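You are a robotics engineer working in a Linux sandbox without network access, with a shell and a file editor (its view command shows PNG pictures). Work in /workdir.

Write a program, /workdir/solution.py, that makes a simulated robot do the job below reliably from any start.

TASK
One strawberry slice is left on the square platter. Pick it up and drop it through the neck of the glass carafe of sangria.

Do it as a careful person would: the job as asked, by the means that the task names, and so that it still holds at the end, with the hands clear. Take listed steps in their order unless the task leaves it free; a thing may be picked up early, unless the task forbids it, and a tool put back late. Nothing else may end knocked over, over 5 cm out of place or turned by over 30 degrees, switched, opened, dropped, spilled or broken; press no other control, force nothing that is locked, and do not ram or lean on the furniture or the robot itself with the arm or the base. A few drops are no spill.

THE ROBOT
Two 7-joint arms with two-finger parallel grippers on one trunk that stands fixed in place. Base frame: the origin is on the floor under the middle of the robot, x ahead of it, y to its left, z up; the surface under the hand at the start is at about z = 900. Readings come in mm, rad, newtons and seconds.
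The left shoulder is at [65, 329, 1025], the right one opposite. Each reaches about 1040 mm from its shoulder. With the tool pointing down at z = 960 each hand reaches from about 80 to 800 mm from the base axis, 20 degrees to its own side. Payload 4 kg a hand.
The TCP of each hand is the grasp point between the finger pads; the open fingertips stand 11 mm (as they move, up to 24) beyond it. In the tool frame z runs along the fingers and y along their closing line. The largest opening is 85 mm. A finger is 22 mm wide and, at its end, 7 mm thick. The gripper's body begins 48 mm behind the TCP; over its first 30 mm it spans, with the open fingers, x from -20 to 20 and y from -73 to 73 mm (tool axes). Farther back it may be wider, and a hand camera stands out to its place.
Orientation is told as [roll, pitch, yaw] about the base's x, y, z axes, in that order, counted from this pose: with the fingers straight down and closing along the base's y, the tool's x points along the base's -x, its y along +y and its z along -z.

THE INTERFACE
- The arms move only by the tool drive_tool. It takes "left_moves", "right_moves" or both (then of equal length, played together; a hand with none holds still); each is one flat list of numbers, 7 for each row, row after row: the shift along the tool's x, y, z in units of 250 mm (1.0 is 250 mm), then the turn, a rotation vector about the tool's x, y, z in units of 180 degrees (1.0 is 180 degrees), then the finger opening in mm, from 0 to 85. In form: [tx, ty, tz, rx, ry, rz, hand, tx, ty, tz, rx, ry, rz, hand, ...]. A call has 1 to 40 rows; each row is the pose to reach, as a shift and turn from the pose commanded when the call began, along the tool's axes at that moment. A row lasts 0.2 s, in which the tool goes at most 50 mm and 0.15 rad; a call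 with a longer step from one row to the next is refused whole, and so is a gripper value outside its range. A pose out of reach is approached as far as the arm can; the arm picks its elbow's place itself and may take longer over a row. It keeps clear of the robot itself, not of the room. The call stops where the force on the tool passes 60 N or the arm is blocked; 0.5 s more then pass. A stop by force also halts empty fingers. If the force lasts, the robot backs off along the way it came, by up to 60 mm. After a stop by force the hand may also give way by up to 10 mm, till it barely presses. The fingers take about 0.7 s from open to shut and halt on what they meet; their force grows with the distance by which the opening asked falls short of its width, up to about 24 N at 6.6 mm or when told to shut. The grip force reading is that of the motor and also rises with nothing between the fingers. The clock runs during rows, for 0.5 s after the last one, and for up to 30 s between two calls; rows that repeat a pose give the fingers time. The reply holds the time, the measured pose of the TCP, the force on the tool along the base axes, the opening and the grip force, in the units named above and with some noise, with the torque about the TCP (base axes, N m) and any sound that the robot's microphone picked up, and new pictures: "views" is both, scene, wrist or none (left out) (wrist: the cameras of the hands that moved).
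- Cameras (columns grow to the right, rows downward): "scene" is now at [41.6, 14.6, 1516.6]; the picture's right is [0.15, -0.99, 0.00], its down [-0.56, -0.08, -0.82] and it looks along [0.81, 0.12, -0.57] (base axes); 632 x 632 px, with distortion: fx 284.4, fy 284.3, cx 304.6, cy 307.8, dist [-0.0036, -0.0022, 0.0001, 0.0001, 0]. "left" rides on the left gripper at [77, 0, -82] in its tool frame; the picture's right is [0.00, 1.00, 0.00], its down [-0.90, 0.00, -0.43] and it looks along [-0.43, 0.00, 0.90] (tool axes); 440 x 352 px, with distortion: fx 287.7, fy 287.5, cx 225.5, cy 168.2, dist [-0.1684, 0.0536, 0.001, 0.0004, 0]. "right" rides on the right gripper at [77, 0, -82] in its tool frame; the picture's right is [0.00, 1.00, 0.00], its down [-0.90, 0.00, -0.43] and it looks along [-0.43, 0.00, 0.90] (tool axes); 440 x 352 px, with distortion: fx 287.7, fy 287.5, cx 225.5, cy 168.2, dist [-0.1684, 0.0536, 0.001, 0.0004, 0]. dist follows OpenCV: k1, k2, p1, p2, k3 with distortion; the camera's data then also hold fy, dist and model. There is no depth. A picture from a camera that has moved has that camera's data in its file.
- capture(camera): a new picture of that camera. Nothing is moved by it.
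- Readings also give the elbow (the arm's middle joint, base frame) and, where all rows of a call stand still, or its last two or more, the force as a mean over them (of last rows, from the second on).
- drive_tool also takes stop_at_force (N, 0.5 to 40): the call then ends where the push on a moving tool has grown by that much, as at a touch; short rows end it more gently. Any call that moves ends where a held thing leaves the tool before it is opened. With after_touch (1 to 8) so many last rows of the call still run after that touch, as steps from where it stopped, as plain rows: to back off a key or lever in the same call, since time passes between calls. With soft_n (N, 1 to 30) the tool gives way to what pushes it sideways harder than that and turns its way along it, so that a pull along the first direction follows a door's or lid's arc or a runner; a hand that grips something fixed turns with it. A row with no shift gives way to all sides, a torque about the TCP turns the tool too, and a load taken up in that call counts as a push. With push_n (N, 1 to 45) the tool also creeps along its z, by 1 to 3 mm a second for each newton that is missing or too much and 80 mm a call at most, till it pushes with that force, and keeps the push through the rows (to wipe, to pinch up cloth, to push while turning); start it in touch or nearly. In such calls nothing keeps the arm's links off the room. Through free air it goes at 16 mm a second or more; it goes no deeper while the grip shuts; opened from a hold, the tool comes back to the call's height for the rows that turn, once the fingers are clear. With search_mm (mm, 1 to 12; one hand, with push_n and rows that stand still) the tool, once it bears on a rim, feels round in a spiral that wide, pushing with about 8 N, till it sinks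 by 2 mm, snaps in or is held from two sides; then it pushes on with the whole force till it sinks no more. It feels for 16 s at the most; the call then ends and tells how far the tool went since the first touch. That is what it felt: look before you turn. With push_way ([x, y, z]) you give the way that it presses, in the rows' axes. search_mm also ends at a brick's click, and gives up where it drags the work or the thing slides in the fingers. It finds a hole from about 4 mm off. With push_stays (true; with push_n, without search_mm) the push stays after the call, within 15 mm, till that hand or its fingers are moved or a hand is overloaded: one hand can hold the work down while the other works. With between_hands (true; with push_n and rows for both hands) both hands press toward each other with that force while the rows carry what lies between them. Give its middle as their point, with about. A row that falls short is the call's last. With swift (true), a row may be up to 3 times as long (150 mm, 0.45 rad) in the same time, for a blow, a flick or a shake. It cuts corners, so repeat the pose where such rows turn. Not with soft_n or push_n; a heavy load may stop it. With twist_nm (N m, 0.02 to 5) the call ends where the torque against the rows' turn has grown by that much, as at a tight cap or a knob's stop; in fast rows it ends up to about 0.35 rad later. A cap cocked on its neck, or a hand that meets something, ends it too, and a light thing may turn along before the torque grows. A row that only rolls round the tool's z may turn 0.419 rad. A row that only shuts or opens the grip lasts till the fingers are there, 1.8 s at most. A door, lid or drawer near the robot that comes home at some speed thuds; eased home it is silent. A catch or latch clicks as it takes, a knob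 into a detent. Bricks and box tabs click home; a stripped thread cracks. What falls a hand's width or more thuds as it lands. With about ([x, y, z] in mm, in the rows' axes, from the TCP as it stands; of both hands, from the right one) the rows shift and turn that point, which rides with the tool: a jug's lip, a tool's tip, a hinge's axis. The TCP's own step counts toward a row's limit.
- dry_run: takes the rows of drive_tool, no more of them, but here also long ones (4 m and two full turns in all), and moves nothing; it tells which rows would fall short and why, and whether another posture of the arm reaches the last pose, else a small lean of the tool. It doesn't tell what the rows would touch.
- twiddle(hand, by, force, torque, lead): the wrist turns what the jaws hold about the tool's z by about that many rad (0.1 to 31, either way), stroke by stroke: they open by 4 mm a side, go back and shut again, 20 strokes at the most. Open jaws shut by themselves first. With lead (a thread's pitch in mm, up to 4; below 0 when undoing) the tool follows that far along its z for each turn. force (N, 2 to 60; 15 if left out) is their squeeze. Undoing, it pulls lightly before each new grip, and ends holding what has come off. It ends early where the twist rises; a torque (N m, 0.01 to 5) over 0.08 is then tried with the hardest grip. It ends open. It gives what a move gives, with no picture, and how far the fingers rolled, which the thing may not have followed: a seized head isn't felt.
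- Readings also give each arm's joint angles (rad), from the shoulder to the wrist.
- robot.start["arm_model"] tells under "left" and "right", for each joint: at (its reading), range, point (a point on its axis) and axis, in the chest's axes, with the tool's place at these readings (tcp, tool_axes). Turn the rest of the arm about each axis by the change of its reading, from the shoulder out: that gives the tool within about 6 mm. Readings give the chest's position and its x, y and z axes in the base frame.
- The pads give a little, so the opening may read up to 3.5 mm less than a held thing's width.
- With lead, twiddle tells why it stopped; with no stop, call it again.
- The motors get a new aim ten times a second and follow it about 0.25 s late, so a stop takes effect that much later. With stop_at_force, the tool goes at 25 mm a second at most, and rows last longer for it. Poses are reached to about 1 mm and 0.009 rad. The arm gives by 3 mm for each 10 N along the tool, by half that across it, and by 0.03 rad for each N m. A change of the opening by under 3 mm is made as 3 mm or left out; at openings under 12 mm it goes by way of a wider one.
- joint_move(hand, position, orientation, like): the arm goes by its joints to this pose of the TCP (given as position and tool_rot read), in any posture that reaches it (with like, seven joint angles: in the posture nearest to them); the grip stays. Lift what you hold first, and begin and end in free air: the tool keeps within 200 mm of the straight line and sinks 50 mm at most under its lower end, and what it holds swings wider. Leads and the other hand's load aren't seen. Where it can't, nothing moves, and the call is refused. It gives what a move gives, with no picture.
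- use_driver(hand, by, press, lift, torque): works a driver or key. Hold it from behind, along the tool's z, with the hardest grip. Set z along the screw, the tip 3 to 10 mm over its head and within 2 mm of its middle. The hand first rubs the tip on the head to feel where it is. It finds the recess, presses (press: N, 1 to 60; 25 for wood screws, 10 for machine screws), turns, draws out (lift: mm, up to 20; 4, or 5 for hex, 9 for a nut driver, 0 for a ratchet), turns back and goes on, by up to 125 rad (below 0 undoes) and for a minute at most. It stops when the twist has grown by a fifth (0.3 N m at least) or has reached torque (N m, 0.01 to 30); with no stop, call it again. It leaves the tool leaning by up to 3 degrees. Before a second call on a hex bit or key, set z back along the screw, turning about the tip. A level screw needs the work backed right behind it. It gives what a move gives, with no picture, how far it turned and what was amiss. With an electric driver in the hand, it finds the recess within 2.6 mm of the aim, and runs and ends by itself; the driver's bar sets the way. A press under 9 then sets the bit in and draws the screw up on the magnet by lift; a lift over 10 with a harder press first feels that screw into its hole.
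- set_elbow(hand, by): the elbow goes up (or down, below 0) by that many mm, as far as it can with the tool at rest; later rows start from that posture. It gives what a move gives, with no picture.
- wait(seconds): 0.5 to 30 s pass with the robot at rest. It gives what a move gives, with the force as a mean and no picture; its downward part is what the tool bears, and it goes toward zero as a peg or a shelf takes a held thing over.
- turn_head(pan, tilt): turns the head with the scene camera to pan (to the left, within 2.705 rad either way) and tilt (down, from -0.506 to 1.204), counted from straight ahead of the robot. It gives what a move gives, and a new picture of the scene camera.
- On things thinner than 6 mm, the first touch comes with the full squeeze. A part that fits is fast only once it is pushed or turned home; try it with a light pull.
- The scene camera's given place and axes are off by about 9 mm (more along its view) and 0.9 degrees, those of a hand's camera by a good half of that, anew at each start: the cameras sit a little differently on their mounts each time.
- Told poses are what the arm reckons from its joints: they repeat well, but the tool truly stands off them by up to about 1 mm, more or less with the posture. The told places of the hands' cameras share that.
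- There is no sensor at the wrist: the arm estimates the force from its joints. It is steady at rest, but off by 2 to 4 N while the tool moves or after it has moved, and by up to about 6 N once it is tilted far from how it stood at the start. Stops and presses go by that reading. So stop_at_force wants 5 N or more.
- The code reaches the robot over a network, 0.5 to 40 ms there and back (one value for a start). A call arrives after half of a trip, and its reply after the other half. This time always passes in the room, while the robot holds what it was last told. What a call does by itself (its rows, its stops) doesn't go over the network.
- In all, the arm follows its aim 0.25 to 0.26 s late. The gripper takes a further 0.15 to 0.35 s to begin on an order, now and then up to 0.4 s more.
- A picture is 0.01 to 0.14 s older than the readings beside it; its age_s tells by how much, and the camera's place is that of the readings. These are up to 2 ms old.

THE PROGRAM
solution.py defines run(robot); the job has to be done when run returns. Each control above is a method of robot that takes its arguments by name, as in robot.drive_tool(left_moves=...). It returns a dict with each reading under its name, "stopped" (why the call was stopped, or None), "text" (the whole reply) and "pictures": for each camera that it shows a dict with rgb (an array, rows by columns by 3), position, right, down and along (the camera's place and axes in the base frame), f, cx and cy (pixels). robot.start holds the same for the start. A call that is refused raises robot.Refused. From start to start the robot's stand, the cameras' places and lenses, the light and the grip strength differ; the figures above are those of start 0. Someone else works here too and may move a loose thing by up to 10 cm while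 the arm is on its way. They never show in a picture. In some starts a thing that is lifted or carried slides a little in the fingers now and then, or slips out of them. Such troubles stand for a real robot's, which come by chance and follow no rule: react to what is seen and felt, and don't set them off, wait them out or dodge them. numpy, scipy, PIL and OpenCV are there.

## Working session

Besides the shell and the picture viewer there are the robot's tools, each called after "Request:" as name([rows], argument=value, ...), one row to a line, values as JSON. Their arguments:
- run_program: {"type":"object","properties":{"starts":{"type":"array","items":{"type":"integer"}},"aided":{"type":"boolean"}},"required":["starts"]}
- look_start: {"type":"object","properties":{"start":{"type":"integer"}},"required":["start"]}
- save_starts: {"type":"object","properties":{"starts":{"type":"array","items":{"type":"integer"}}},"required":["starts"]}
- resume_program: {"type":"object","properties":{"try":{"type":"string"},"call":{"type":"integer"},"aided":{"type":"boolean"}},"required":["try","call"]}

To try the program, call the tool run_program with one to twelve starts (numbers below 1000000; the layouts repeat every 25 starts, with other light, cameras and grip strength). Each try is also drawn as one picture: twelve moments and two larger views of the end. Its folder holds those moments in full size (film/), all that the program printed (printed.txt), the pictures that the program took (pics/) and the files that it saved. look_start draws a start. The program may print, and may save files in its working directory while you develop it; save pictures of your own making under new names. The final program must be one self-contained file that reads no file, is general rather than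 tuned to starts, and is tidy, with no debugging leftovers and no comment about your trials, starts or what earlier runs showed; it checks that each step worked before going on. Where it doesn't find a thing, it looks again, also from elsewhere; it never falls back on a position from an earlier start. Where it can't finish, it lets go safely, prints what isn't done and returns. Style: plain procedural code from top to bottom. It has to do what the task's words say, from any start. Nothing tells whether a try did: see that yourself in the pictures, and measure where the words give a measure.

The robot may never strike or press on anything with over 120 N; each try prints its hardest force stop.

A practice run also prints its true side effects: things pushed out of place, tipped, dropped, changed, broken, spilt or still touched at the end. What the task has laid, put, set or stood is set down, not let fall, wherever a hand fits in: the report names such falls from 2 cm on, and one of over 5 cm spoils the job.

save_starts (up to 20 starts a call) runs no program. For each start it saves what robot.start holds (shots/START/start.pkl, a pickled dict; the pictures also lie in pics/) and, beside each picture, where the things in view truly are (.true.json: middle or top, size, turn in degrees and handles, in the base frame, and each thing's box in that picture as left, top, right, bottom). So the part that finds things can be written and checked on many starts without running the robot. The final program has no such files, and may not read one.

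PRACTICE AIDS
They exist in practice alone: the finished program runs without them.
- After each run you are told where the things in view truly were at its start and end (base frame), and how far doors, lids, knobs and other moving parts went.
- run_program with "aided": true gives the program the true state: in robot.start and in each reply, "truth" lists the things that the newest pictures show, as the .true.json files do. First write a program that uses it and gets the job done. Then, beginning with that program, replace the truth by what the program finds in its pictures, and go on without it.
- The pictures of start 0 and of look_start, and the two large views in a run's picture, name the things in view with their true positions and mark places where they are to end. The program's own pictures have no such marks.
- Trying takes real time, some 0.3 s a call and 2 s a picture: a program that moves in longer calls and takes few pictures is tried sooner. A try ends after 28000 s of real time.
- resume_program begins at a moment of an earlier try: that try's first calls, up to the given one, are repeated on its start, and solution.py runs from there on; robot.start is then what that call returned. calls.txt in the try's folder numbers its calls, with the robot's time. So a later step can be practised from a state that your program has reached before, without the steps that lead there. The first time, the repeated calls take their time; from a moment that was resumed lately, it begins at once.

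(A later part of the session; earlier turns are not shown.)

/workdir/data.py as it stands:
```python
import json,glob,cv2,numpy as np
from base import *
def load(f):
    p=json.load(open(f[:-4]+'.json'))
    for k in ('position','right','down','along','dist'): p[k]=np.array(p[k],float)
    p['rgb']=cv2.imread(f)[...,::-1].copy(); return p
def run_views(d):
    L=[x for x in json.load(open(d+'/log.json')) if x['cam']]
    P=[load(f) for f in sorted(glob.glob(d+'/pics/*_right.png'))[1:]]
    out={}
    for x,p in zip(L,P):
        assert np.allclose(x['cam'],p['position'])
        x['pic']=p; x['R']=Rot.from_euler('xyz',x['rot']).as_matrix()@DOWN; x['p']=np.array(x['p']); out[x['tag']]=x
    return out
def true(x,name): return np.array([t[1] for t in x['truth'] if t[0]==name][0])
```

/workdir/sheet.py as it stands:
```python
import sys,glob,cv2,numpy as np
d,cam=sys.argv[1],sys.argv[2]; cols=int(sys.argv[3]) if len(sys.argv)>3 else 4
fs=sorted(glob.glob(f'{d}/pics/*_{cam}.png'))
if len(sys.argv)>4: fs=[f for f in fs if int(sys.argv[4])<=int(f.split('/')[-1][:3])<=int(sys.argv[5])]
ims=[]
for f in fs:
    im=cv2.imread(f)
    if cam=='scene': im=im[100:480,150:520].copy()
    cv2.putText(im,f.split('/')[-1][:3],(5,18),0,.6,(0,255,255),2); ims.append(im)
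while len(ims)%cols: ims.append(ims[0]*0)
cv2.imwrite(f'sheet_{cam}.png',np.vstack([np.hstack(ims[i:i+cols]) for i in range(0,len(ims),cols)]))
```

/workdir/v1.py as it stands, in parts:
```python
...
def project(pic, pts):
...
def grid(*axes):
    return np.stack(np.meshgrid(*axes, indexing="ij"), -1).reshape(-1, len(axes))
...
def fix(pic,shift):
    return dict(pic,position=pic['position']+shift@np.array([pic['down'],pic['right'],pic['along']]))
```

```bash
cd /workdir && python3 sheet.py runs/006_start1 right 4 && cat runs/006_start1/solution.py | sed -n 35,200p
```

```text
import json
LOG = []
def note(r, tag):
    t = [(x['name'], x['centre'], x.get('yaw'), x.get('tilt')) for x in r.get('truth', []) if x['name'] in ('strawberry slice', 'sangria carafe', 'square platter')]
    LOG.append(dict(tag=tag, t=r['t'], truth=t, p=r['right_position'], rot=r['right_tool_rot'], w=r['right_gripper_width'], g=r['right_grasp_force'], F=r['right_ft_force'], cam=[float(v) for v in r['pictures']['right']['position']] if 'right' in r['pictures'] else None))
    json.dump(LOG, open('log.json', 'w'))
    print('   ', tag, t)
def near(r, name, old):
    c = [x['centre'] for x in r.get('truth', []) if x['name'] == name and abs(x['centre'][2]-old[2]) < 30]
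    return np.array(min(c, key=lambda v: np.linalg.norm(v-old)), float) if c else old

def run(robot):
    T = {t['name']: t for t in robot.start['truth']}
    s = np.array(T['strawberry slice']['centre']); c = np.array(T['sangria carafe']['centre'])
    h = 'right'
    r = robot.turn_head(pan=0.0, tilt=0.8); note(r, 'head')
    q = r[h+'_joint angles']
    like = [-2.2,-.5,-.4,1.4,-.2,1.5,0.6] if q[0]+q[2] < 0 else [1.1,.5,2.3,1.4,-.3,1.5,0.6]
    R = axes(-np.pi/2)
    r = robot.joint_move(hand=h, position=[s[0], s[1]-40, 1130], orientation=[0,0,-np.pi/2], like=like)
    for z in (1100, 1000, 950):
        r = go(robot, r, h, [s[0], s[1], z], R, 42, views='wrist'); note(r, 'hover%d'%z)
        s = near(r, 'strawberry slice', s)
    r = go(robot, r, h, [s[0], s[1], 945], R, 42)
    r = go(robot, r, h, [s[0], s[1], 922], R, 42, step=2, stop_at_force=6)
    p, _ = pose(r, h)
    r = go(robot, r, h, p+[0,0,2.5], R, 42, views='wrist'); note(r, 'low')
    p, _ = pose(r, h)
    for w in (25, 22, 19):
        r = robot.drive_tool(right_moves=[0,0,0,0,0,0,w]*3)
        print(w, r[h+'_gripper_width'], r[h+'_grasp_force'], r[h+'_ft_force'], r[h+'_position'])
    r = go(robot, r, h, p+[0,0,40], R, w, step=10, views='wrist'); note(r, 'lift')
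    az = np.arctan2(c[1]+329, c[0]-65)
    u = np.array([np.cos(az), np.sin(az), 0])
    R = axes(np.pi+az, 0.64, az)
    r = go(robot, r, h, [s[0]+60, s[1], 1190], R, w, views='both'); note(r, 'up')
    for back, z in ((80, 1190), (45, 1175), (12, 1165), (12, 1133)):
        c = near(r, 'sangria carafe', c)
        r = go(robot, r, h, c*[1,1,0]-back*u+[0,0,z], R, w, views='wrist'); note(r, 'carafe%d'%z)
    r = robot.drive_tool(right_moves=[0,0,0,0,0,0,34]*5, views='wrist'); note(r, 'open')
    r = go(robot, r, h, c*[1,1,0]-12*u+[0,0,1190], R, 34)
    r = go(robot, r, h, c*[1,1,0]-150*u+[0,0,1200], R, 34, views='wrist'); note(r, 'end')
```

View /workdir/sheet_right.png

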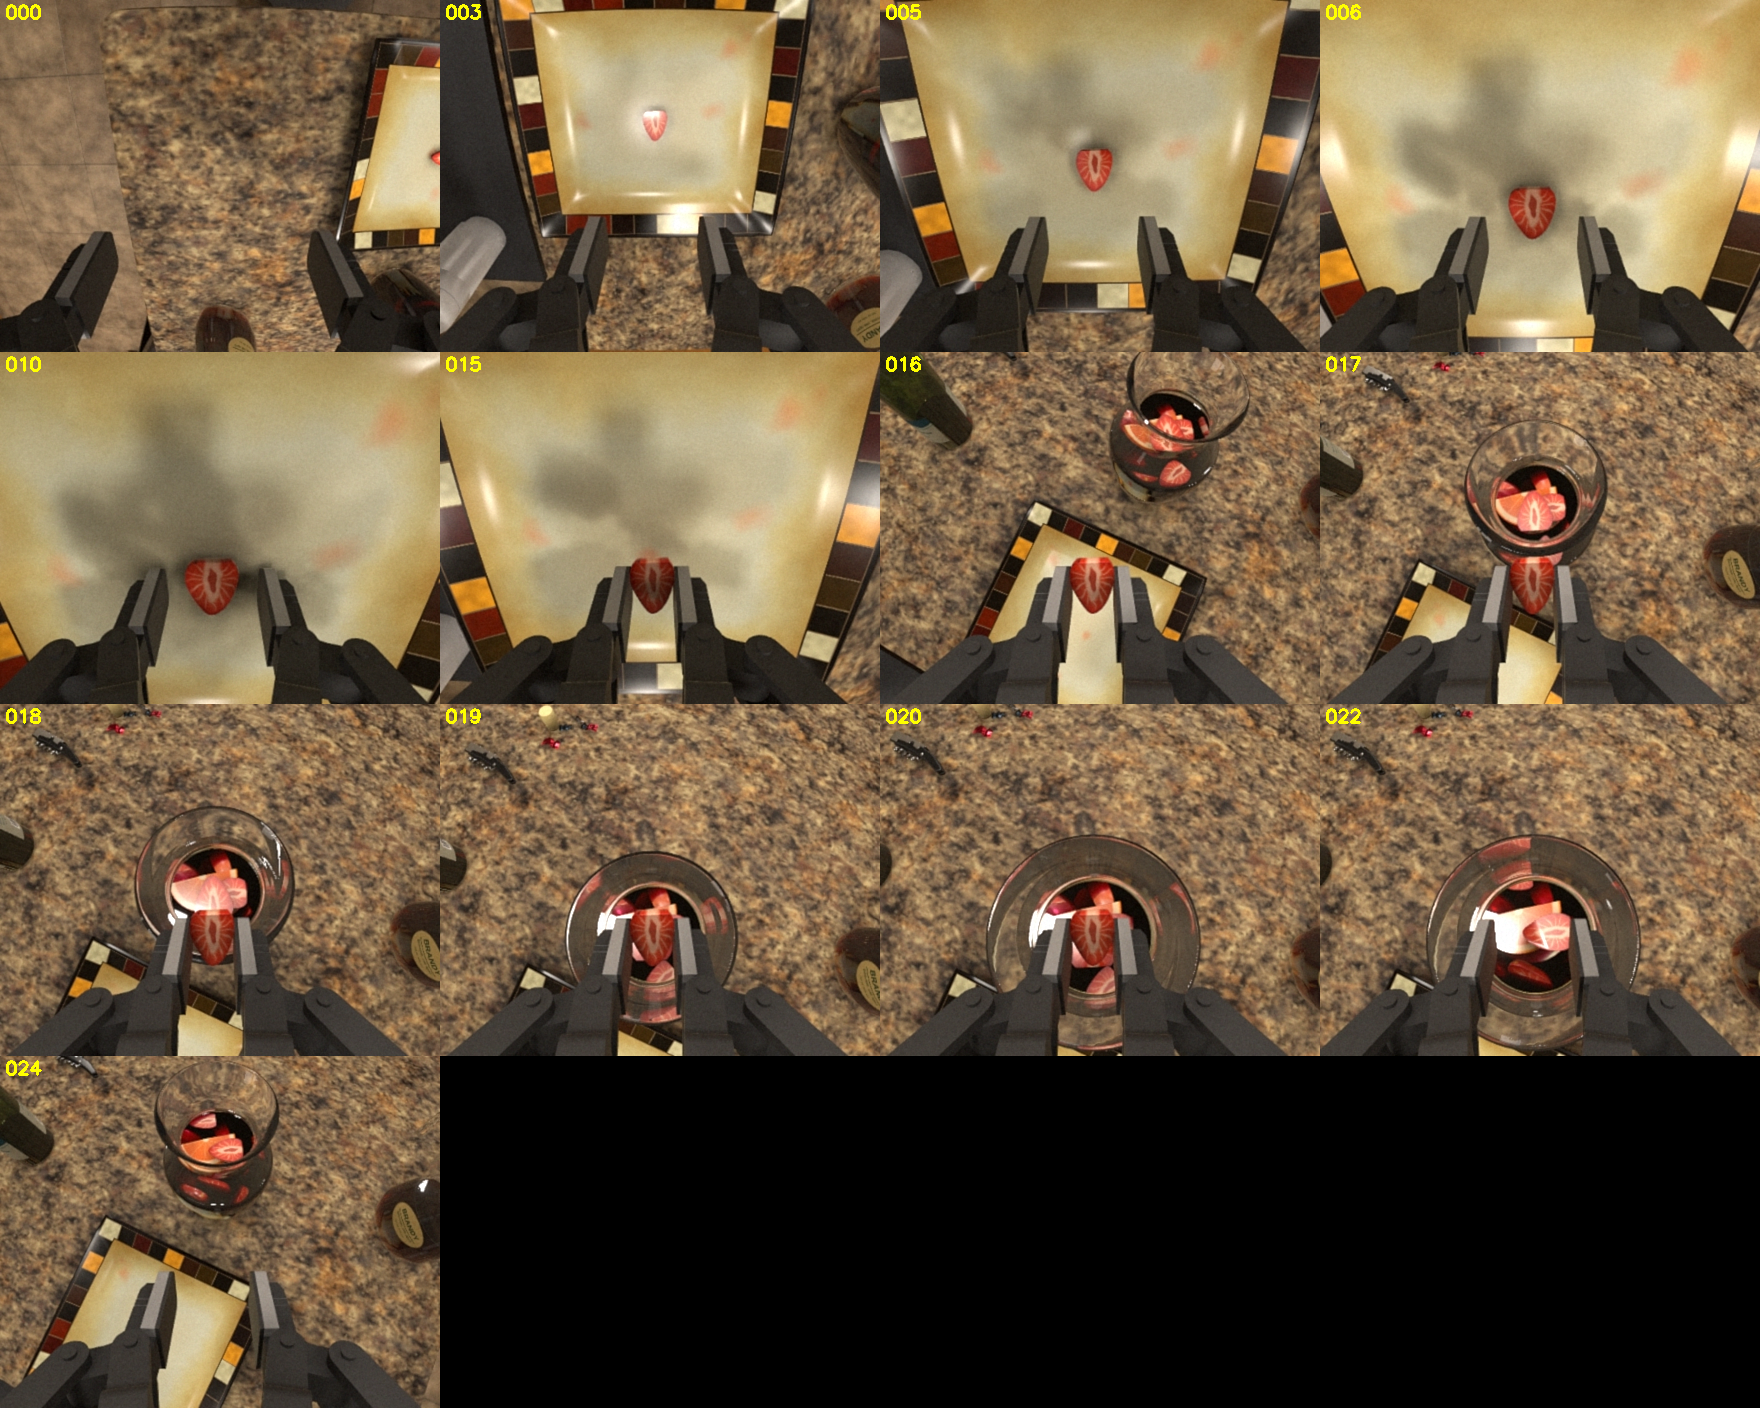

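View /workdir/runs/006_start1/pics/001_scene.png

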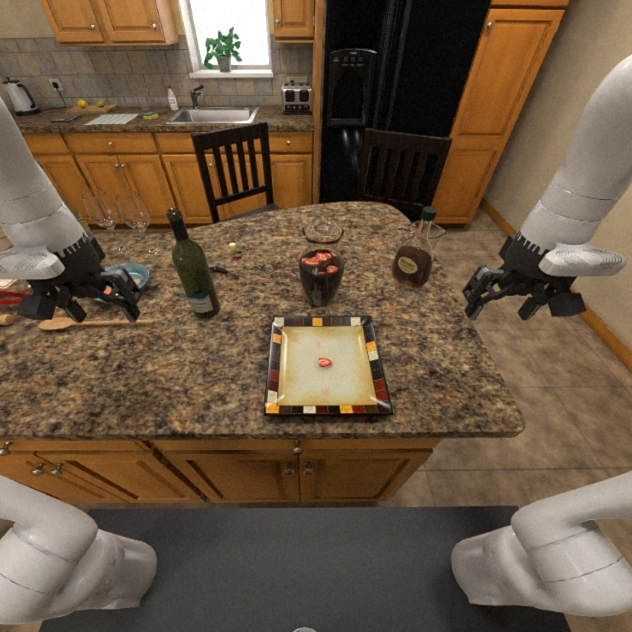

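```bash
cd /workdir && cat > v2.py <<'EOF'
import numpy as np, cv2
from v1 import *
def top_view(pic, centre, half, z, res):
    a=np.arange(-half,half+res/2,res)
    pts=grid(centre[0]+a,centre[1]+a,[z])
    u,v=project(pic,pts); n=len(a)
    d=(pts-pic['position']); d/=np.linalg.norm(d,axis=1)[:,None]
    u[d@pic['along']<0.5]=-9
    im=cv2.remap(pic['rgb'].astype(np.float32),u.reshape(n,n).astype(np.float32),v.reshape(n,n).astype(np.float32),cv2.INTER_LINEAR)
    return im
EOF
cat > t4.py <<'EOF'
from data import *; from v2 import *; import pickle
cal=pickle.load(open('calib.pkl','rb')); print(cal)
rowsA=[]
for d in sorted(glob.glob('runs/006_*')):
    V=run_views(d); row=[]
    sh=cal[d] if d in cal else None
    for tag in ('hover1100','hover1000','hover950','low','lift'):
        x=V[tag]; s=true(V['hover950'],'strawberry slice')
        im=top_view(fix(x['pic'],np.array(sh)),s,30,914,0.5)
        red=np.log((im[...,0]+10)/(im[...,1]+10))
        row+= [im[::-1,::-1,::-1].astype(np.uint8), cv2.applyColorMap(np.clip(red[::-1,::-1]*200,0,255).astype(np.uint8),cv2.COLORMAP_JET)]
    rowsA.append(np.hstack(row))
cv2.imwrite('z.png',np.vstack(rowsA))
EOF
python3 t4.py
```

```text
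{'runs/006_start0': array([-2.2000000e+00,  3.0000000e+00, -8.8817842e-16]), 'runs/006_start1': array([-6.4,  5.6, -4.5]), 'runs/006_start3': array([ 1.5000000e+00, -4.4408921e-16,  1.6900000e+01]), 'runs/006_start4': array([-9. , -3.4,  2.6]), 'runs/006_start5': array([-1.1, -1.5, 12. ]), 'runs/006_start6': array([1.1, 3.4, 7.8]), 'runs/006_start7': array([-3. ,  4.5, -1.5]), 'runs/006_start8': array([-4.5, -1.5, 11.6])}
```

View /workdir/z.png

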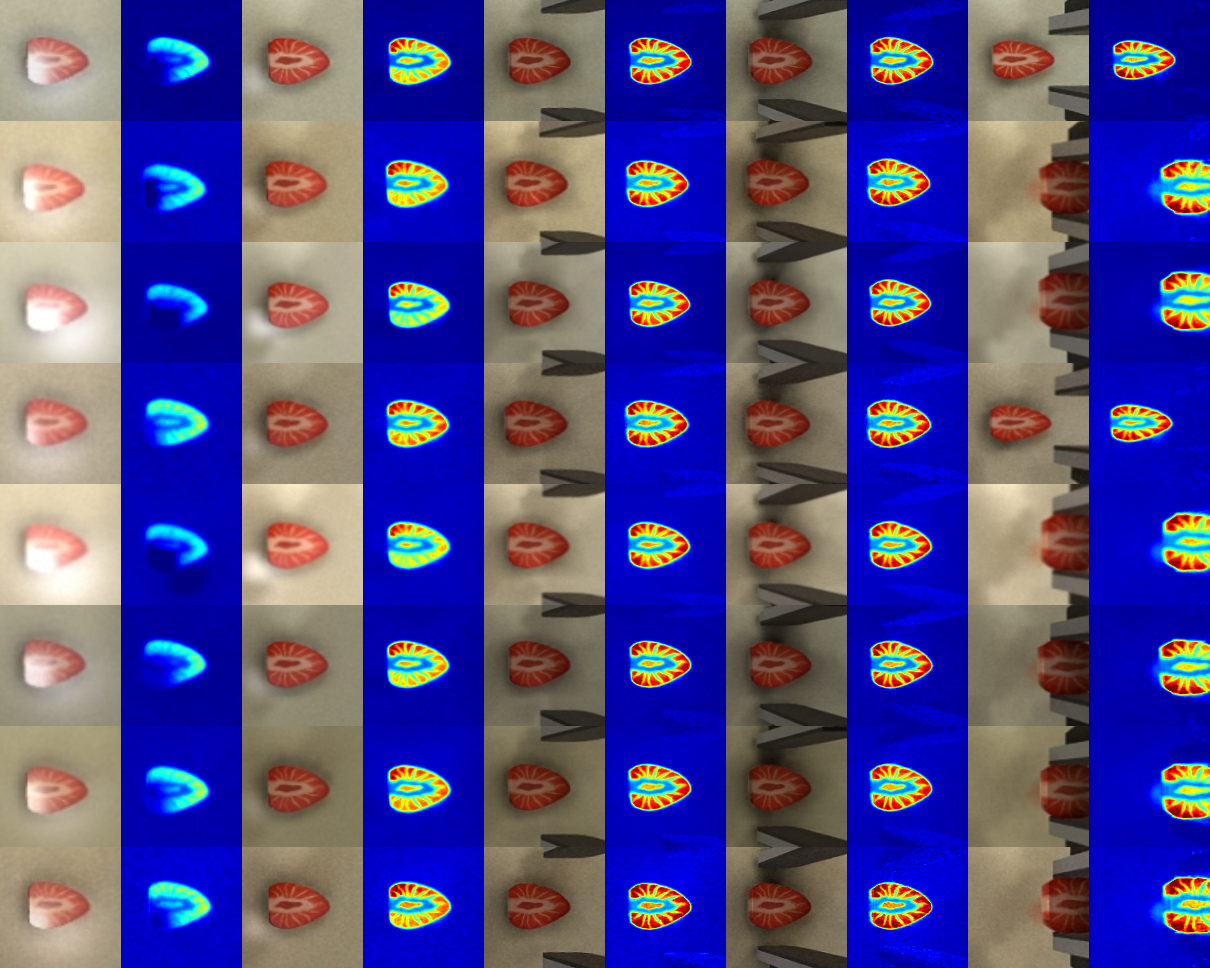

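```bash
cd /workdir && cat > t5.py <<'EOF'
from data import *; from v2 import *; import pickle
rowsA=[]
for d in ['runs/006_start1','runs/006_start6','runs/006_start8']:
    V=run_views(d); row=[]
    sc=load(d+'/pics/001_scene.png')
    s=true(V['hover950'],'strawberry slice')
    for pic in (sc,V['end']['pic']):
        im=top_view(pic,s+[170,0,0],330,914,1.5)
        red=np.log((im[...,0]+10)/(im[...,1]+10))
        row+= [im[::-1,::-1,::-1].astype(np.uint8), cv2.applyColorMap(np.clip(red[::-1,::-1]*200,0,255).astype(np.uint8),cv2.COLORMAP_JET)]
    rowsA.append(np.hstack(row))
cv2.imwrite('z.png',np.vstack(rowsA))
EOF
python3 t5.py
```

```text
(no output)
```

View /workdir/z.png

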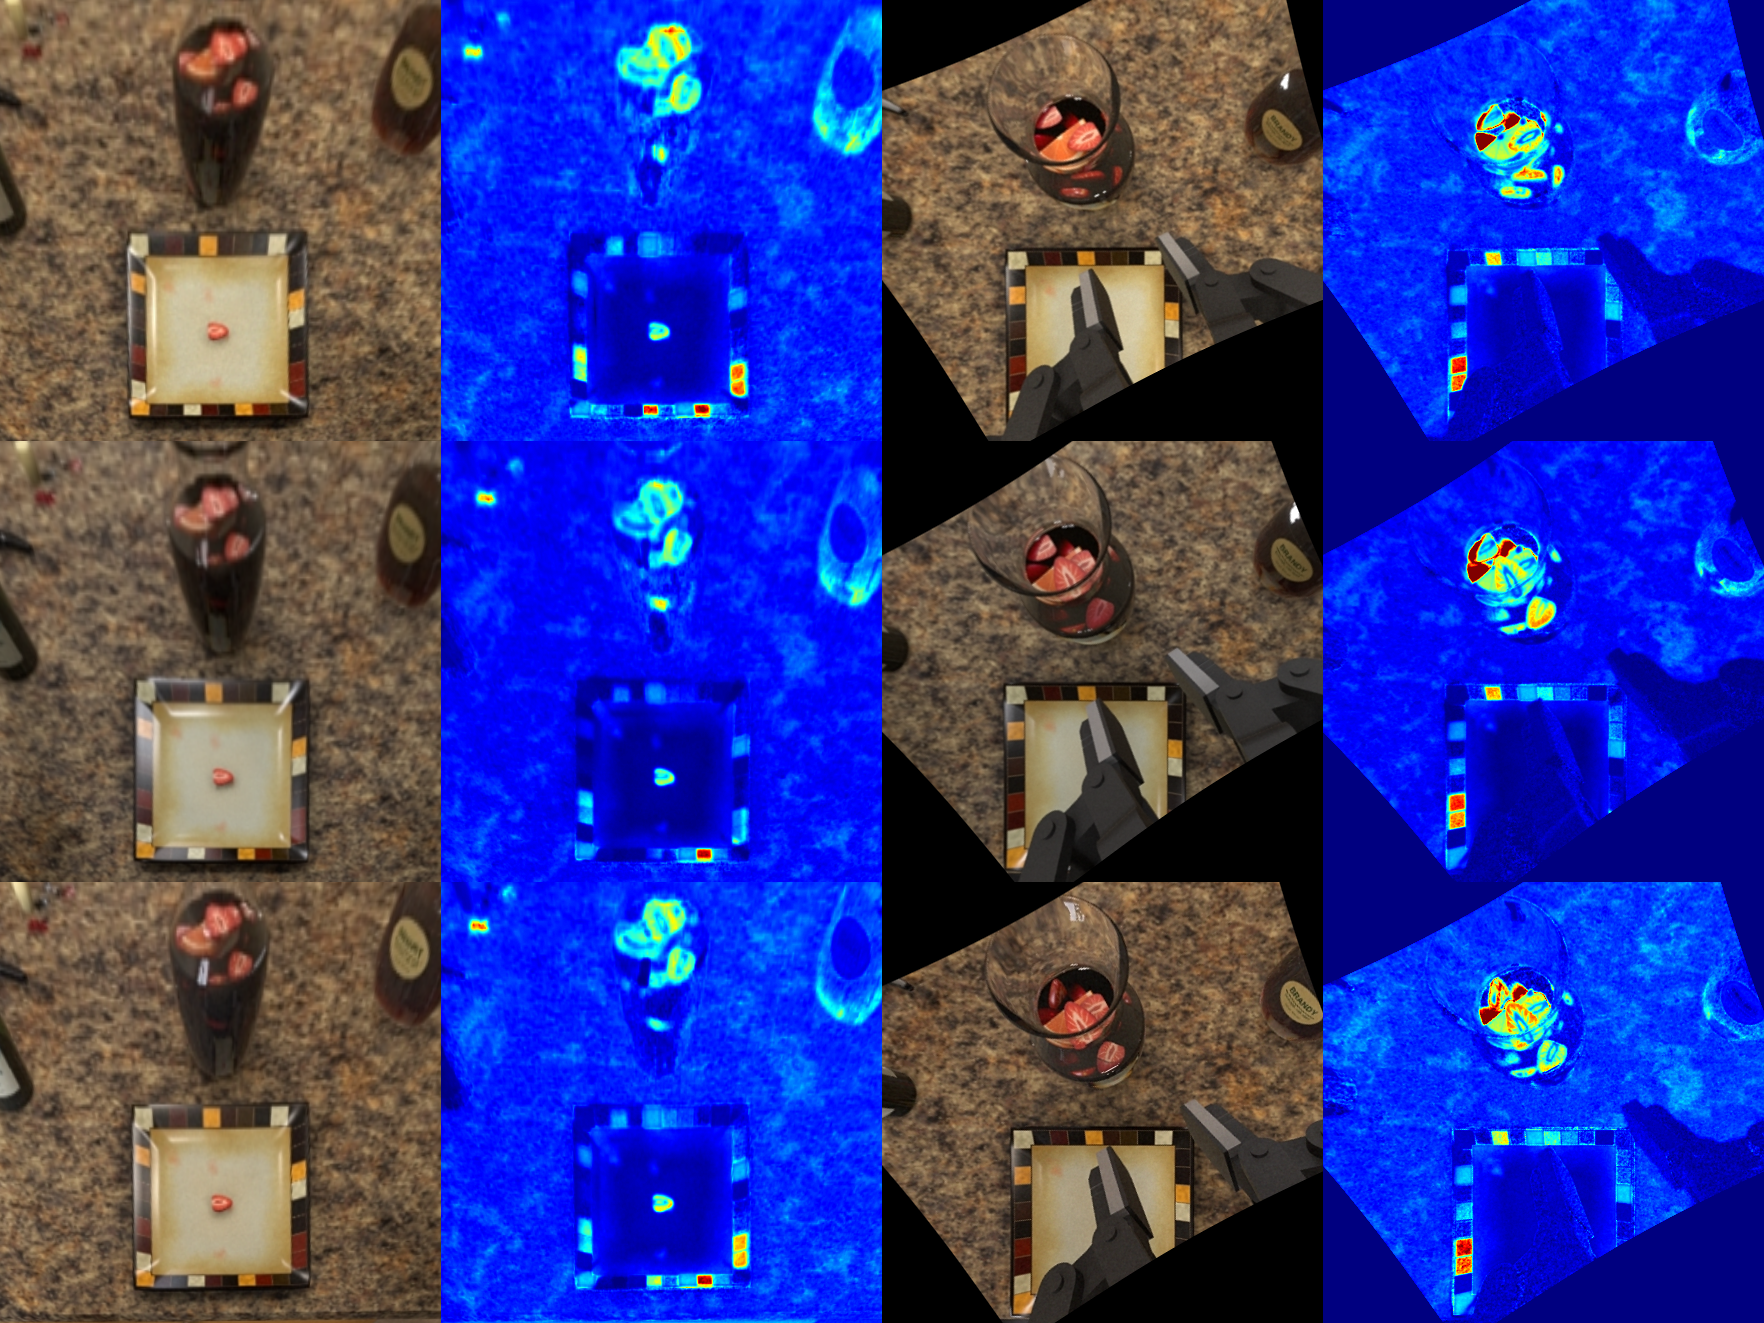

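```bash
cd /workdir && cat > v2.py <<'EOF'
import numpy as np, cv2
from v1 import *
def top_view(pic, centre, half, z, res):
    a=np.arange(-half,half+res/2,res)
    pts=grid(centre[0]+a,centre[1]+a,[z])
    u,v=project(pic,pts); n=len(a)
    d=(pts-pic['position']); d/=np.linalg.norm(d,axis=1)[:,None]
    u[d@pic['along']<0.5]=-9
    im=cv2.remap(pic['rgb'].astype(np.float32),u.reshape(n,n).astype(np.float32),v.reshape(n,n).astype(np.float32),cv2.INTER_LINEAR)
    return im
def redness(rgb):
    r,g,b=np.moveaxis(np.log(rgb.astype(np.float32)+15),-1,0)
    return r-g-0.6*(g-b)
def slices(pic, centre, half, z=914, res=1.0):
    im=top_view(pic,centre,half,z,res)
    red=cv2.GaussianBlur(redness(im),(0,0),0.7/res); grey=im.mean(2)
    out=[]
    n,lab,st,_=cv2.connectedComponentsWithStats(cv2.morphologyEx((red>0.28).astype(np.uint8),cv2.MORPH_CLOSE,np.ones((3,3))))
    for i in range(1,n):
        if not 100<st[i,4]*res*res<1200: continue
        m=(lab==i)
        hull=cv2.convexHull(np.argwhere(m)[:,::-1].astype(np.int32))
        body=cv2.fillConvexPoly(np.zeros(m.shape,np.uint8),hull,1)
        xy=np.argwhere(body)*res-half+np.array(centre[:2])
        mid=xy.mean(0); ev,vec=np.linalg.eigh(np.cov((xy-mid).T))
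        wid,ln=np.ptp((xy-mid)@vec,axis=0)+res
        din=cv2.distanceTransform(body,cv2.DIST_L2,3)*res; dout=cv2.distanceTransform(1-body,cv2.DIST_L2,3)*res
        core=din>0.55*din.max(); rim=(din>1.2)&~core; ring=(dout>4)&(dout<14); far=(dout>10)&(dout<40)
        if not rim.any(): continue
        out.append(dict(mid=mid,wid=wid,ln=ln,yaw=np.arctan2(vec[1,1],vec[0,1]),red=red[rim].mean(),core=np.log(im[...,1][core].mean()+5)-np.log(im[...,1][rim].mean()+5),
            R=im[...,0][body>0].mean()/np.median(grey[grey>0]), ringred=np.percentile(red[ring],90), dark=np.percentile(grey[ring],20)/np.median(grey[grey>0]), smooth=np.percentile(grey[far],25)/np.percentile(grey[far],75), Rr=im[...,0][body>0].mean()/np.median(grey[ring]+1)))
    return out
def show(c): return ' '.join(f'{k}={np.round(v,2)}' for k,v in c.items())
EOF
cat > t6.py <<'EOF'
from data import *; from v2 import *; import pickle
good=[];bad=[]
for s in range(60):
    pic=load(f'shots/{s}/pics/000_scene.png'); T=json.load(open(f'shots/{s}/pics/000_scene.true.json'))
    T=T if isinstance(T,list) else T['things']
    t=[x['centre'] for x in T if x['name']=='strawberry slice'][0]
    C=slices(pic,[500,-50],400,res=1.5); hit=False
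    for c in C:
        if np.linalg.norm(c['mid']-t[:2])<35: good.append(c); hit=True; c['err']=np.linalg.norm(c['mid']-t[:2])
        else: bad.append(c)
    if not hit: print('miss',s)
for nm,G in (('good',good),('bad',[b for b in bad if 12<b['wid']<32 and 20<b['ln']<44])):
    print(nm,len(G))
    for k in G[0]:
        if k!='mid': print('  ',k,np.round(np.percentile([g[k] for g in G],[0,5,50,95,100]),2))
EOF
python3 t6.py
```

```text
good 60
   wid [22.89 23.37 25.03 27.34 27.73]
   ln [26.77 28.04 30.48 32.42 33.88]
   yaw [1.33 1.35 1.45 1.55 1.64]
   red [0.36 0.37 0.42 0.46 0.47]
   core [0.15 0.2  0.24 0.29 0.3 ]
   R [2.02 2.13 2.32 2.5  2.56]
   ringred [-0.06 -0.04 -0.01  0.04  0.05]
   dark [1.67 1.79 1.88 1.93 2.02]
   smooth [0.95 0.96 0.98 0.98 0.99]
   Rr [1.   1.08 1.16 1.24 1.3 ]
   err [ 2.7   5.35 11.91 24.83 31.41]
bad 280
   wid [12.1  14.2  20.25 25.04 30.74]
   ln [20.17 21.76 27.06 40.44 43.84]
   yaw [-3.13 -2.82  1.5   2.63  3.12]
   red [0.27 0.29 0.39 0.48 0.53]
   core [-0.55 -0.47 -0.06  0.11  0.29]
   R [0.31 0.49 0.93 1.75 2.1 ]
   ringred [0.03 0.07 0.12 0.25 0.33]
   dark [0.11 0.16 0.36 1.1  1.22]
   smooth [0.18 0.22 0.47 0.84 0.87]
   Rr [0.72 0.94 1.3  2.32 2.61]
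```

```bash
cd /workdir && cat > t7.py <<'EOF'
from data import *; from v2 import *; import pickle
cal=pickle.load(open('calib.pkl','rb'))
bad=[]
for d in sorted(glob.glob('runs/006_*')):
    V=run_views(d)
    s=true(V['hover950'],'strawberry slice')
    for tag,x in V.items():
        C=slices(fix(x['pic'],cal[d]),s+[100,0,0],250,res=1.0)
        for c in C:
            if np.linalg.norm(c['mid']-s[:2])<15 and tag in('hover1100','hover1000','hover950','low'):
                c['mid']=c['mid']-s[:2]; print(d[-1],tag,show(c))
            elif 12<c['wid']<32 and 20<c['ln']<44: c['tag']=tag; bad.append(c)
for b in bad:
    if b['core']>0.1: print(b.pop('tag'),show(b))
EOF
python3 t7.py
```

```text
0 hover1100 mid=[1.64 0.96] wid=19.4 ln=30.99 yaw=1.12 red=0.3799999952316284 core=0.15000000596046448 R=2.240000009536743 ringred=-0.019999999552965164 dark=1.8200000524520874 smooth=0.9100000262260437 Rr=1.1799999475479126
0 hover1000 mid=[-0.37  3.98] wid=24.38 ln=31.6 yaw=1.51 red=0.6000000238418579 core=0.3400000035762787 R=1.8600000143051147 ringred=-0.05000000074505806 dark=1.5399999618530273 smooth=0.9399999976158142 Rr=1.1100000143051147
0 hover950 mid=[-0.18  4.46] wid=24.41 ln=32.59 yaw=1.5 red=0.6299999952316284 core=0.4300000071525574 R=1.0199999809265137 ringred=-0.05999999865889549 dark=0.9200000166893005 smooth=0.8399999737739563 Rr=1.0199999809265137
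0 low mid=[-0.28  4.81] wid=24.1 ln=31.14 yaw=1.56 red=0.6299999952316284 core=0.44999998807907104 R=0.9700000286102295 ringred=-0.03999999910593033 dark=0.6200000047683716 smooth=0.7900000214576721 Rr=1.1699999570846558
1 hover1100 mid=[-2.27  2.78] wid=20.8 ln=29.73 yaw=1.15 red=0.3400000035762787 core=0.11999999731779099 R=2.4200000762939453 ringred=-0.0 dark=1.8899999856948853 smooth=0.8999999761581421 Rr=1.2300000190734863
1 hover1000 mid=[-1.14  5.1 ] wid=23.44 ln=31.43 yaw=1.52 red=0.5899999737739563 core=0.28999999165534973 R=1.7999999523162842 ringred=-0.03999999910593033 dark=1.3799999952316284 smooth=0.9300000071525574 Rr=1.1699999570846558
1 hover950 mid=[-1.    5.84] wid=23.33 ln=31.36 yaw=1.53 red=0.6200000047683716 core=0.38999998569488525 R=1.0099999904632568 ringred=-0.03999999910593033 dark=0.8399999737739563 smooth=0.75 Rr=1.0399999618530273
1 low mid=[-0.53  6.  ] wid=24.23 ln=31.37 yaw=1.54 red=0.6200000047683716 core=0.4300000071525574 R=0.9399999976158142 ringred=-0.019999999552965164 dark=0.6100000143051147 smooth=0.6899999976158142 Rr=1.190000057220459
3 hover1100 mid=[0.91 1.21] wid=13.3 ln=30.69 yaw=1.18 red=0.3100000023841858 core=0.07000000029802322 R=2.299999952316284 ringred=0.009999999776482582 dark=1.8200000524520874 smooth=0.9100000262260437 Rr=1.190000057220459
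3 hover1000 mid=[-1.06  3.91] wid=23.64 ln=31.79 yaw=1.48 red=0.5600000023841858 core=0.27000001072883606 R=1.6699999570846558 ringred=-0.019999999552965164 dark=1.3799999952316284 smooth=0.9399999976158142 Rr=1.090000033378601
3 hover950 mid=[-0.72  4.77] wid=23.32 ln=31.35 yaw=1.53 red=0.6299999952316284 core=0.4000000059604645 R=0.949999988079071 ringred=-0.03999999910593033 dark=0.8600000143051147 smooth=0.75 Rr=0.9599999785423279
3 low mid=[-0.13  5.62] wid=24.09 ln=31.11 yaw=1.56 red=0.6299999952316284 core=0.44999998807907104 R=0.8999999761581421 ringred=-0.009999999776482582 dark=0.6200000047683716 smooth=0.7099999785423279 Rr=1.1100000143051147
4 hover1100 mid=[1.11 2.84] wid=23.06 ln=32.91 yaw=1.27 red=0.4300000071525574 core=0.17000000178813934 R=2.25 ringred=0.019999999552965164 dark=1.7599999904632568 smooth=0.9100000262260437 Rr=1.2200000286102295
4 hover1000 mid=[-0.21  4.66] wid=24.33 ln=31.46 yaw=1.53 red=0.6299999952316284 core=0.3400000035762787 R=1.7100000381469727 ringred=-0.019999999552965164 dark=1.3600000143051147 smooth=0.9300000071525574 Rr=1.1699999570846558
4 hover950 mid=[-0.04  5.93] wid=23.04 ln=31.03 yaw=1.57 red=0.6499999761581421 core=0.41999998688697815 R=1.0099999904632568 ringred=-0.019999999552965164 dark=0.8700000047683716 smooth=0.8399999737739563 Rr=1.059999942779541
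4 low mid=[-0.2  5.9] wid=24.08 ln=31.08 yaw=1.58 red=0.6499999761581421 core=0.4399999976158142 R=0.949999988079071 ringred=0.0 dark=0.6100000143051147 smooth=0.7599999904632568 Rr=1.1699999570846558
5 hover1100 mid=[1.5  1.27] wid=14.05 ln=31.07 yaw=1.17 red=0.3100000023841858 core=0.07000000029802322 R=2.2899999618530273 ringred=0.0 dark=1.8300000429153442 smooth=0.9100000262260437 Rr=1.190000057220459
5 hover1000 mid=[-0.45  4.18] wid=24.32 ln=31.55 yaw=1.51 red=0.5699999928474426 core=0.25999999046325684 R=1.649999976158142 ringred=-0.009999999776482582 dark=1.3200000524520874 smooth=0.9300000071525574 Rr=1.1299999952316284
5 hover950 mid=[-0.41  5.1 ] wid=24.19 ln=31.33 yaw=1.54 red=0.6399999856948853 core=0.38999998569488525 R=0.9700000286102295 ringred=-0.029999999329447746 dark=0.8399999737739563 smooth=0.7900000214576721 Rr=1.0299999713897705
5 low mid=[-0.45  5.1 ] wid=24.25 ln=31.31 yaw=1.54 red=0.6499999761581421 core=0.41999998688697815 R=0.9399999976158142 ringred=0.009999999776482582 dark=0.6200000047683716 smooth=0.7099999785423279 Rr=1.1799999475479126
6 hover1100 mid=[3.21 2.07] wid=17.56 ln=30.97 yaw=1.11 red=0.36000001430511475 core=0.09000000357627869 R=2.5299999713897705 ringred=0.019999999552965164 dark=1.940000057220459 smooth=0.8899999856948853 Rr=1.2300000190734863
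6 hover1000 mid=[0.6  4.82] wid=24.5 ln=31.8 yaw=1.49 red=0.6100000143051147 core=0.3100000023841858 R=1.9600000381469727 ringred=-0.03999999910593033 dark=1.559999942779541 smooth=0.9300000071525574 Rr=1.149999976158142
6 hover950 mid=[0.63 4.29] wid=24.07 ln=30.11 yaw=1.56 red=0.6299999952316284 core=0.41999998688697815 R=1.0399999618530273 ringred=-0.03999999910593033 dark=0.9200000166893005 smooth=0.8399999737739563 Rr=1.0299999713897705
6 low mid=[0.5  4.96] wid=24.35 ln=31.48 yaw=1.52 red=0.6299999952316284 core=0.44999998807907104 R=0.9900000095367432 ringred=-0.009999999776482582 dark=0.6600000262260437 smooth=0.7599999904632568 Rr=1.149999976158142
7 hover1100 mid=[-0.52  1.43] wid=20.28 ln=31.04 yaw=1.14 red=0.3700000047683716 core=0.15000000596046448 R=2.5299999713897705 ringred=-0.029999999329447746 dark=1.850000023841858 smooth=0.9300000071525574 Rr=1.2899999618530273
7 hover1000 mid=[-1.1   4.05] wid=23.31 ln=31.31 yaw=1.54 red=0.5899999737739563 core=0.3400000035762787 R=2.0299999713897705 ringred=-0.05999999865889549 dark=1.5199999809265137 smooth=0.949999988079071 Rr=1.2100000381469727
7 hover950 mid=[-0.36  4.64] wid=24.39 ln=31.76 yaw=1.49 red=0.6000000238418579 core=0.4000000059604645 R=1.090000033378601 ringred=-0.07000000029802322 dark=0.8799999952316284 smooth=0.8600000143051147 Rr=1.100000023841858
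7 low mid=[-0.62  4.99] wid=24.2 ln=31.34 yaw=1.54 red=0.5899999737739563 core=0.41999998688697815 R=0.9800000190734863 ringred=-0.029999999329447746 dark=0.5699999928474426 smooth=0.7900000214576721 Rr=1.1799999475479126
8 hover1100 mid=[2.76 0.66] wid=19.88 ln=32.47 yaw=1.15 red=0.4099999964237213 core=0.1599999964237213 R=2.359999895095825 ringred=0.019999999552965164 dark=1.7300000190734863 smooth=0.9200000166893005 Rr=1.2899999618530273
8 hover1000 mid=[0.99 3.82] wid=23.24 ln=31.26 yaw=1.55 red=0.6299999952316284 core=0.3400000035762787 R=1.7000000476837158 ringred=-0.009999999776482582 dark=1.2899999618530273 smooth=0.9300000071525574 Rr=1.1799999475479126
8 hover950 mid=[0.65 4.66] wid=24.15 ln=32.21 yaw=1.55 red=0.6700000166893005 core=0.44999998807907104 R=1.0499999523162842 ringred=-0.019999999552965164 dark=0.8700000047683716 smooth=0.800000011920929 Rr=1.0700000524520874
8 low mid=[0.75 5.36] wid=24.27 ln=32.3 yaw=1.53 red=0.6600000262260437 core=0.44999998807907104 R=0.9700000286102295 ringred=0.019999999552965164 dark=0.6000000238418579 smooth=0.7699999809265137 Rr=1.159999966621399
lift mid=[420.45  52.5 ] wid=20.2 ln=32.23 yaw=1.54 red=0.6499999761581421 core=0.4399999976158142 R=1.3899999856948853 ringred=-0.05999999865889549 dark=1.1399999856948853 smooth=0.8299999833106995 Rr=1.1200000047683716
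up mid=[422.93  45.6 ] wid=17.17 ln=25.16 yaw=1.13 red=0.44999998807907104 core=0.2800000011920929 R=2.319999933242798 ringred=-0.019999999552965164 dark=0.5899999737739563 smooth=0.33000001311302185 Rr=1.2300000190734863
carafe1190 mid=[611.03  70.97] wid=14.16 ln=38.48 yaw=1.71 red=0.38999998569488525 core=0.11999999731779099 R=1.3700000047683716 ringred=0.25 dark=0.38999998569488525 smooth=0.47999998927116394 Rr=2.0199999809265137
carafe1165 mid=[625.38  55.15] wid=15.88 ln=21.09 yaw=1.7 red=0.3400000035762787 core=0.23000000417232513 R=2.2200000286102295 ringred=0.3100000023841858 dark=0.23999999463558197 smooth=0.38999998569488525 Rr=2.9200000762939453
carafe1133 mid=[626.53  55.5 ] wid=17.13 ln=20.74 yaw=-2.39 red=0.3700000047683716 core=0.20000000298023224 R=2.130000114440918 ringred=0.5400000214576721 dark=0.25 smooth=0.38999998569488525 Rr=2.759999990463257
lift mid=[417.18 -75.96] wid=27.11 ln=43.08 yaw=1.56 red=0.5699999928474426 core=0.33000001311302185 R=0.7599999904632568 ringred=0.009999999776482582 dark=0.7300000190734863 smooth=0.5899999737739563 Rr=0.6899999976158142
up mid=[762.33 -90.95] wid=17.16 ln=26.61 yaw=0.92 red=0.4099999964237213 core=0.2800000011920929 R=1.0700000524520874 ringred=0.7200000286102295 dark=0.3100000023841858 smooth=0.5 Rr=1.7200000286102295
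carafe1190 mid=[727.05 -84.77] wid=16.07 ln=30.13 yaw=1.07 red=0.28999999165534973 core=0.14000000059604645 R=1.6399999856948853 ringred=0.1599999964237213 dark=0.14000000059604645 smooth=0.36000001430511475 Rr=2.259999990463257
carafe1133 mid=[ 744.6  -111.05] wid=12.22 ln=26.5 yaw=1.13 red=0.3700000047683716 core=0.17000000178813934 R=1.7000000476837158 ringred=0.10999999940395355 dark=0.7599999904632568 smooth=0.6299999952316284 Rr=2.0399999618530273
end mid=[665.74 -75.67] wid=18.85 ln=34.18 yaw=2.98 red=0.4699999988079071 core=0.12999999523162842 R=1.1299999952316284 ringred=0.11999999731779099 dark=0.38999998569488525 smooth=0.5400000214576721 Rr=2.509999990463257
end mid=[657.36  32.52] wid=20.14 ln=39.0 yaw=2.8 red=0.5 core=0.20000000298023224 R=1.0800000429153442 ringred=0.4099999964237213 dark=0.4000000059604645 smooth=0.5699999928474426 Rr=2.3499999046325684
lift mid=[420.15 -46.05] wid=19.07 ln=31.05 yaw=1.58 red=0.6600000262260437 core=0.4300000071525574 R=1.25 ringred=-0.019999999552965164 dark=1.0099999904632568 smooth=0.8600000143051147 Rr=1.1399999856948853
up mid=[674.06 -27.38] wid=16.17 ln=29.06 yaw=1.56 red=0.33000001311302185 core=0.23000000417232513 R=1.1100000143051147 ringred=0.25999999046325684 dark=0.46000000834465027 smooth=0.44999998807907104 Rr=2.1600000858306885
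up mid=[ 763.5  -106.15] wid=18.44 ln=25.61 yaw=1.1 red=0.4300000071525574 core=0.6200000047683716 R=1.2300000190734863 ringred=0.6299999952316284 dark=0.33000001311302185 smooth=0.5400000214576721 Rr=1.8600000143051147
carafe1190 mid=[727.05 -35.57] wid=19.63 ln=37.05 yaw=1.21 red=0.28999999165534973 core=0.15000000596046448 R=1.2200000286102295 ringred=0.20000000298023224 dark=0.11999999731779099 smooth=0.38999998569488525 Rr=1.7599999904632568
open mid=[715.99 -40.35] wid=18.37 ln=22.75 yaw=0.91 red=0.33000001311302185 core=0.12999999523162842 R=1.2400000095367432 ringred=0.1599999964237213 dark=0.20999999344348907 smooth=0.5199999809265137 Rr=1.4800000190734863
end mid=[656.35 -20.17] wid=16.8 ln=37.4 yaw=2.5 red=0.4399999976158142 core=0.12999999523162842 R=1.0499999523162842 ringred=0.28999999165534973 dark=0.3799999952316284 smooth=0.550000011920929 Rr=2.440000057220459
lift mid=[417.65 -76.75] wid=28.26 ln=43.2 yaw=1.55 red=0.5600000023841858 core=0.3400000035762787 R=0.8399999737739563 ringred=-0.019999999552965164 dark=0.9599999785423279 smooth=0.699999988079071 Rr=0.7200000286102295
up mid=[670.72 -23.34] wid=13.66 ln=23.71 yaw=1.7 red=0.3100000023841858 core=0.23000000417232513 R=1.3200000524520874 ringred=0.17000000178813934 dark=0.550000011920929 smooth=0.5299999713897705 Rr=2.180000066757202
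end mid=[636.11 -17.94] wid=13.18 ln=33.07 yaw=1.54 red=0.4000000059604645 core=0.27000001072883606 R=1.600000023841858 ringred=0.25 dark=0.49000000953674316 smooth=0.5799999833106995 Rr=2.759999990463257
carafe1190 mid=[667.64 111.64] wid=13.61 ln=35.71 yaw=0.85 red=0.3499999940395355 core=0.14000000059604645 R=1.3899999856948853 ringred=0.15000000596046448 dark=0.800000011920929 smooth=0.6899999976158142 Rr=1.4199999570846558
```

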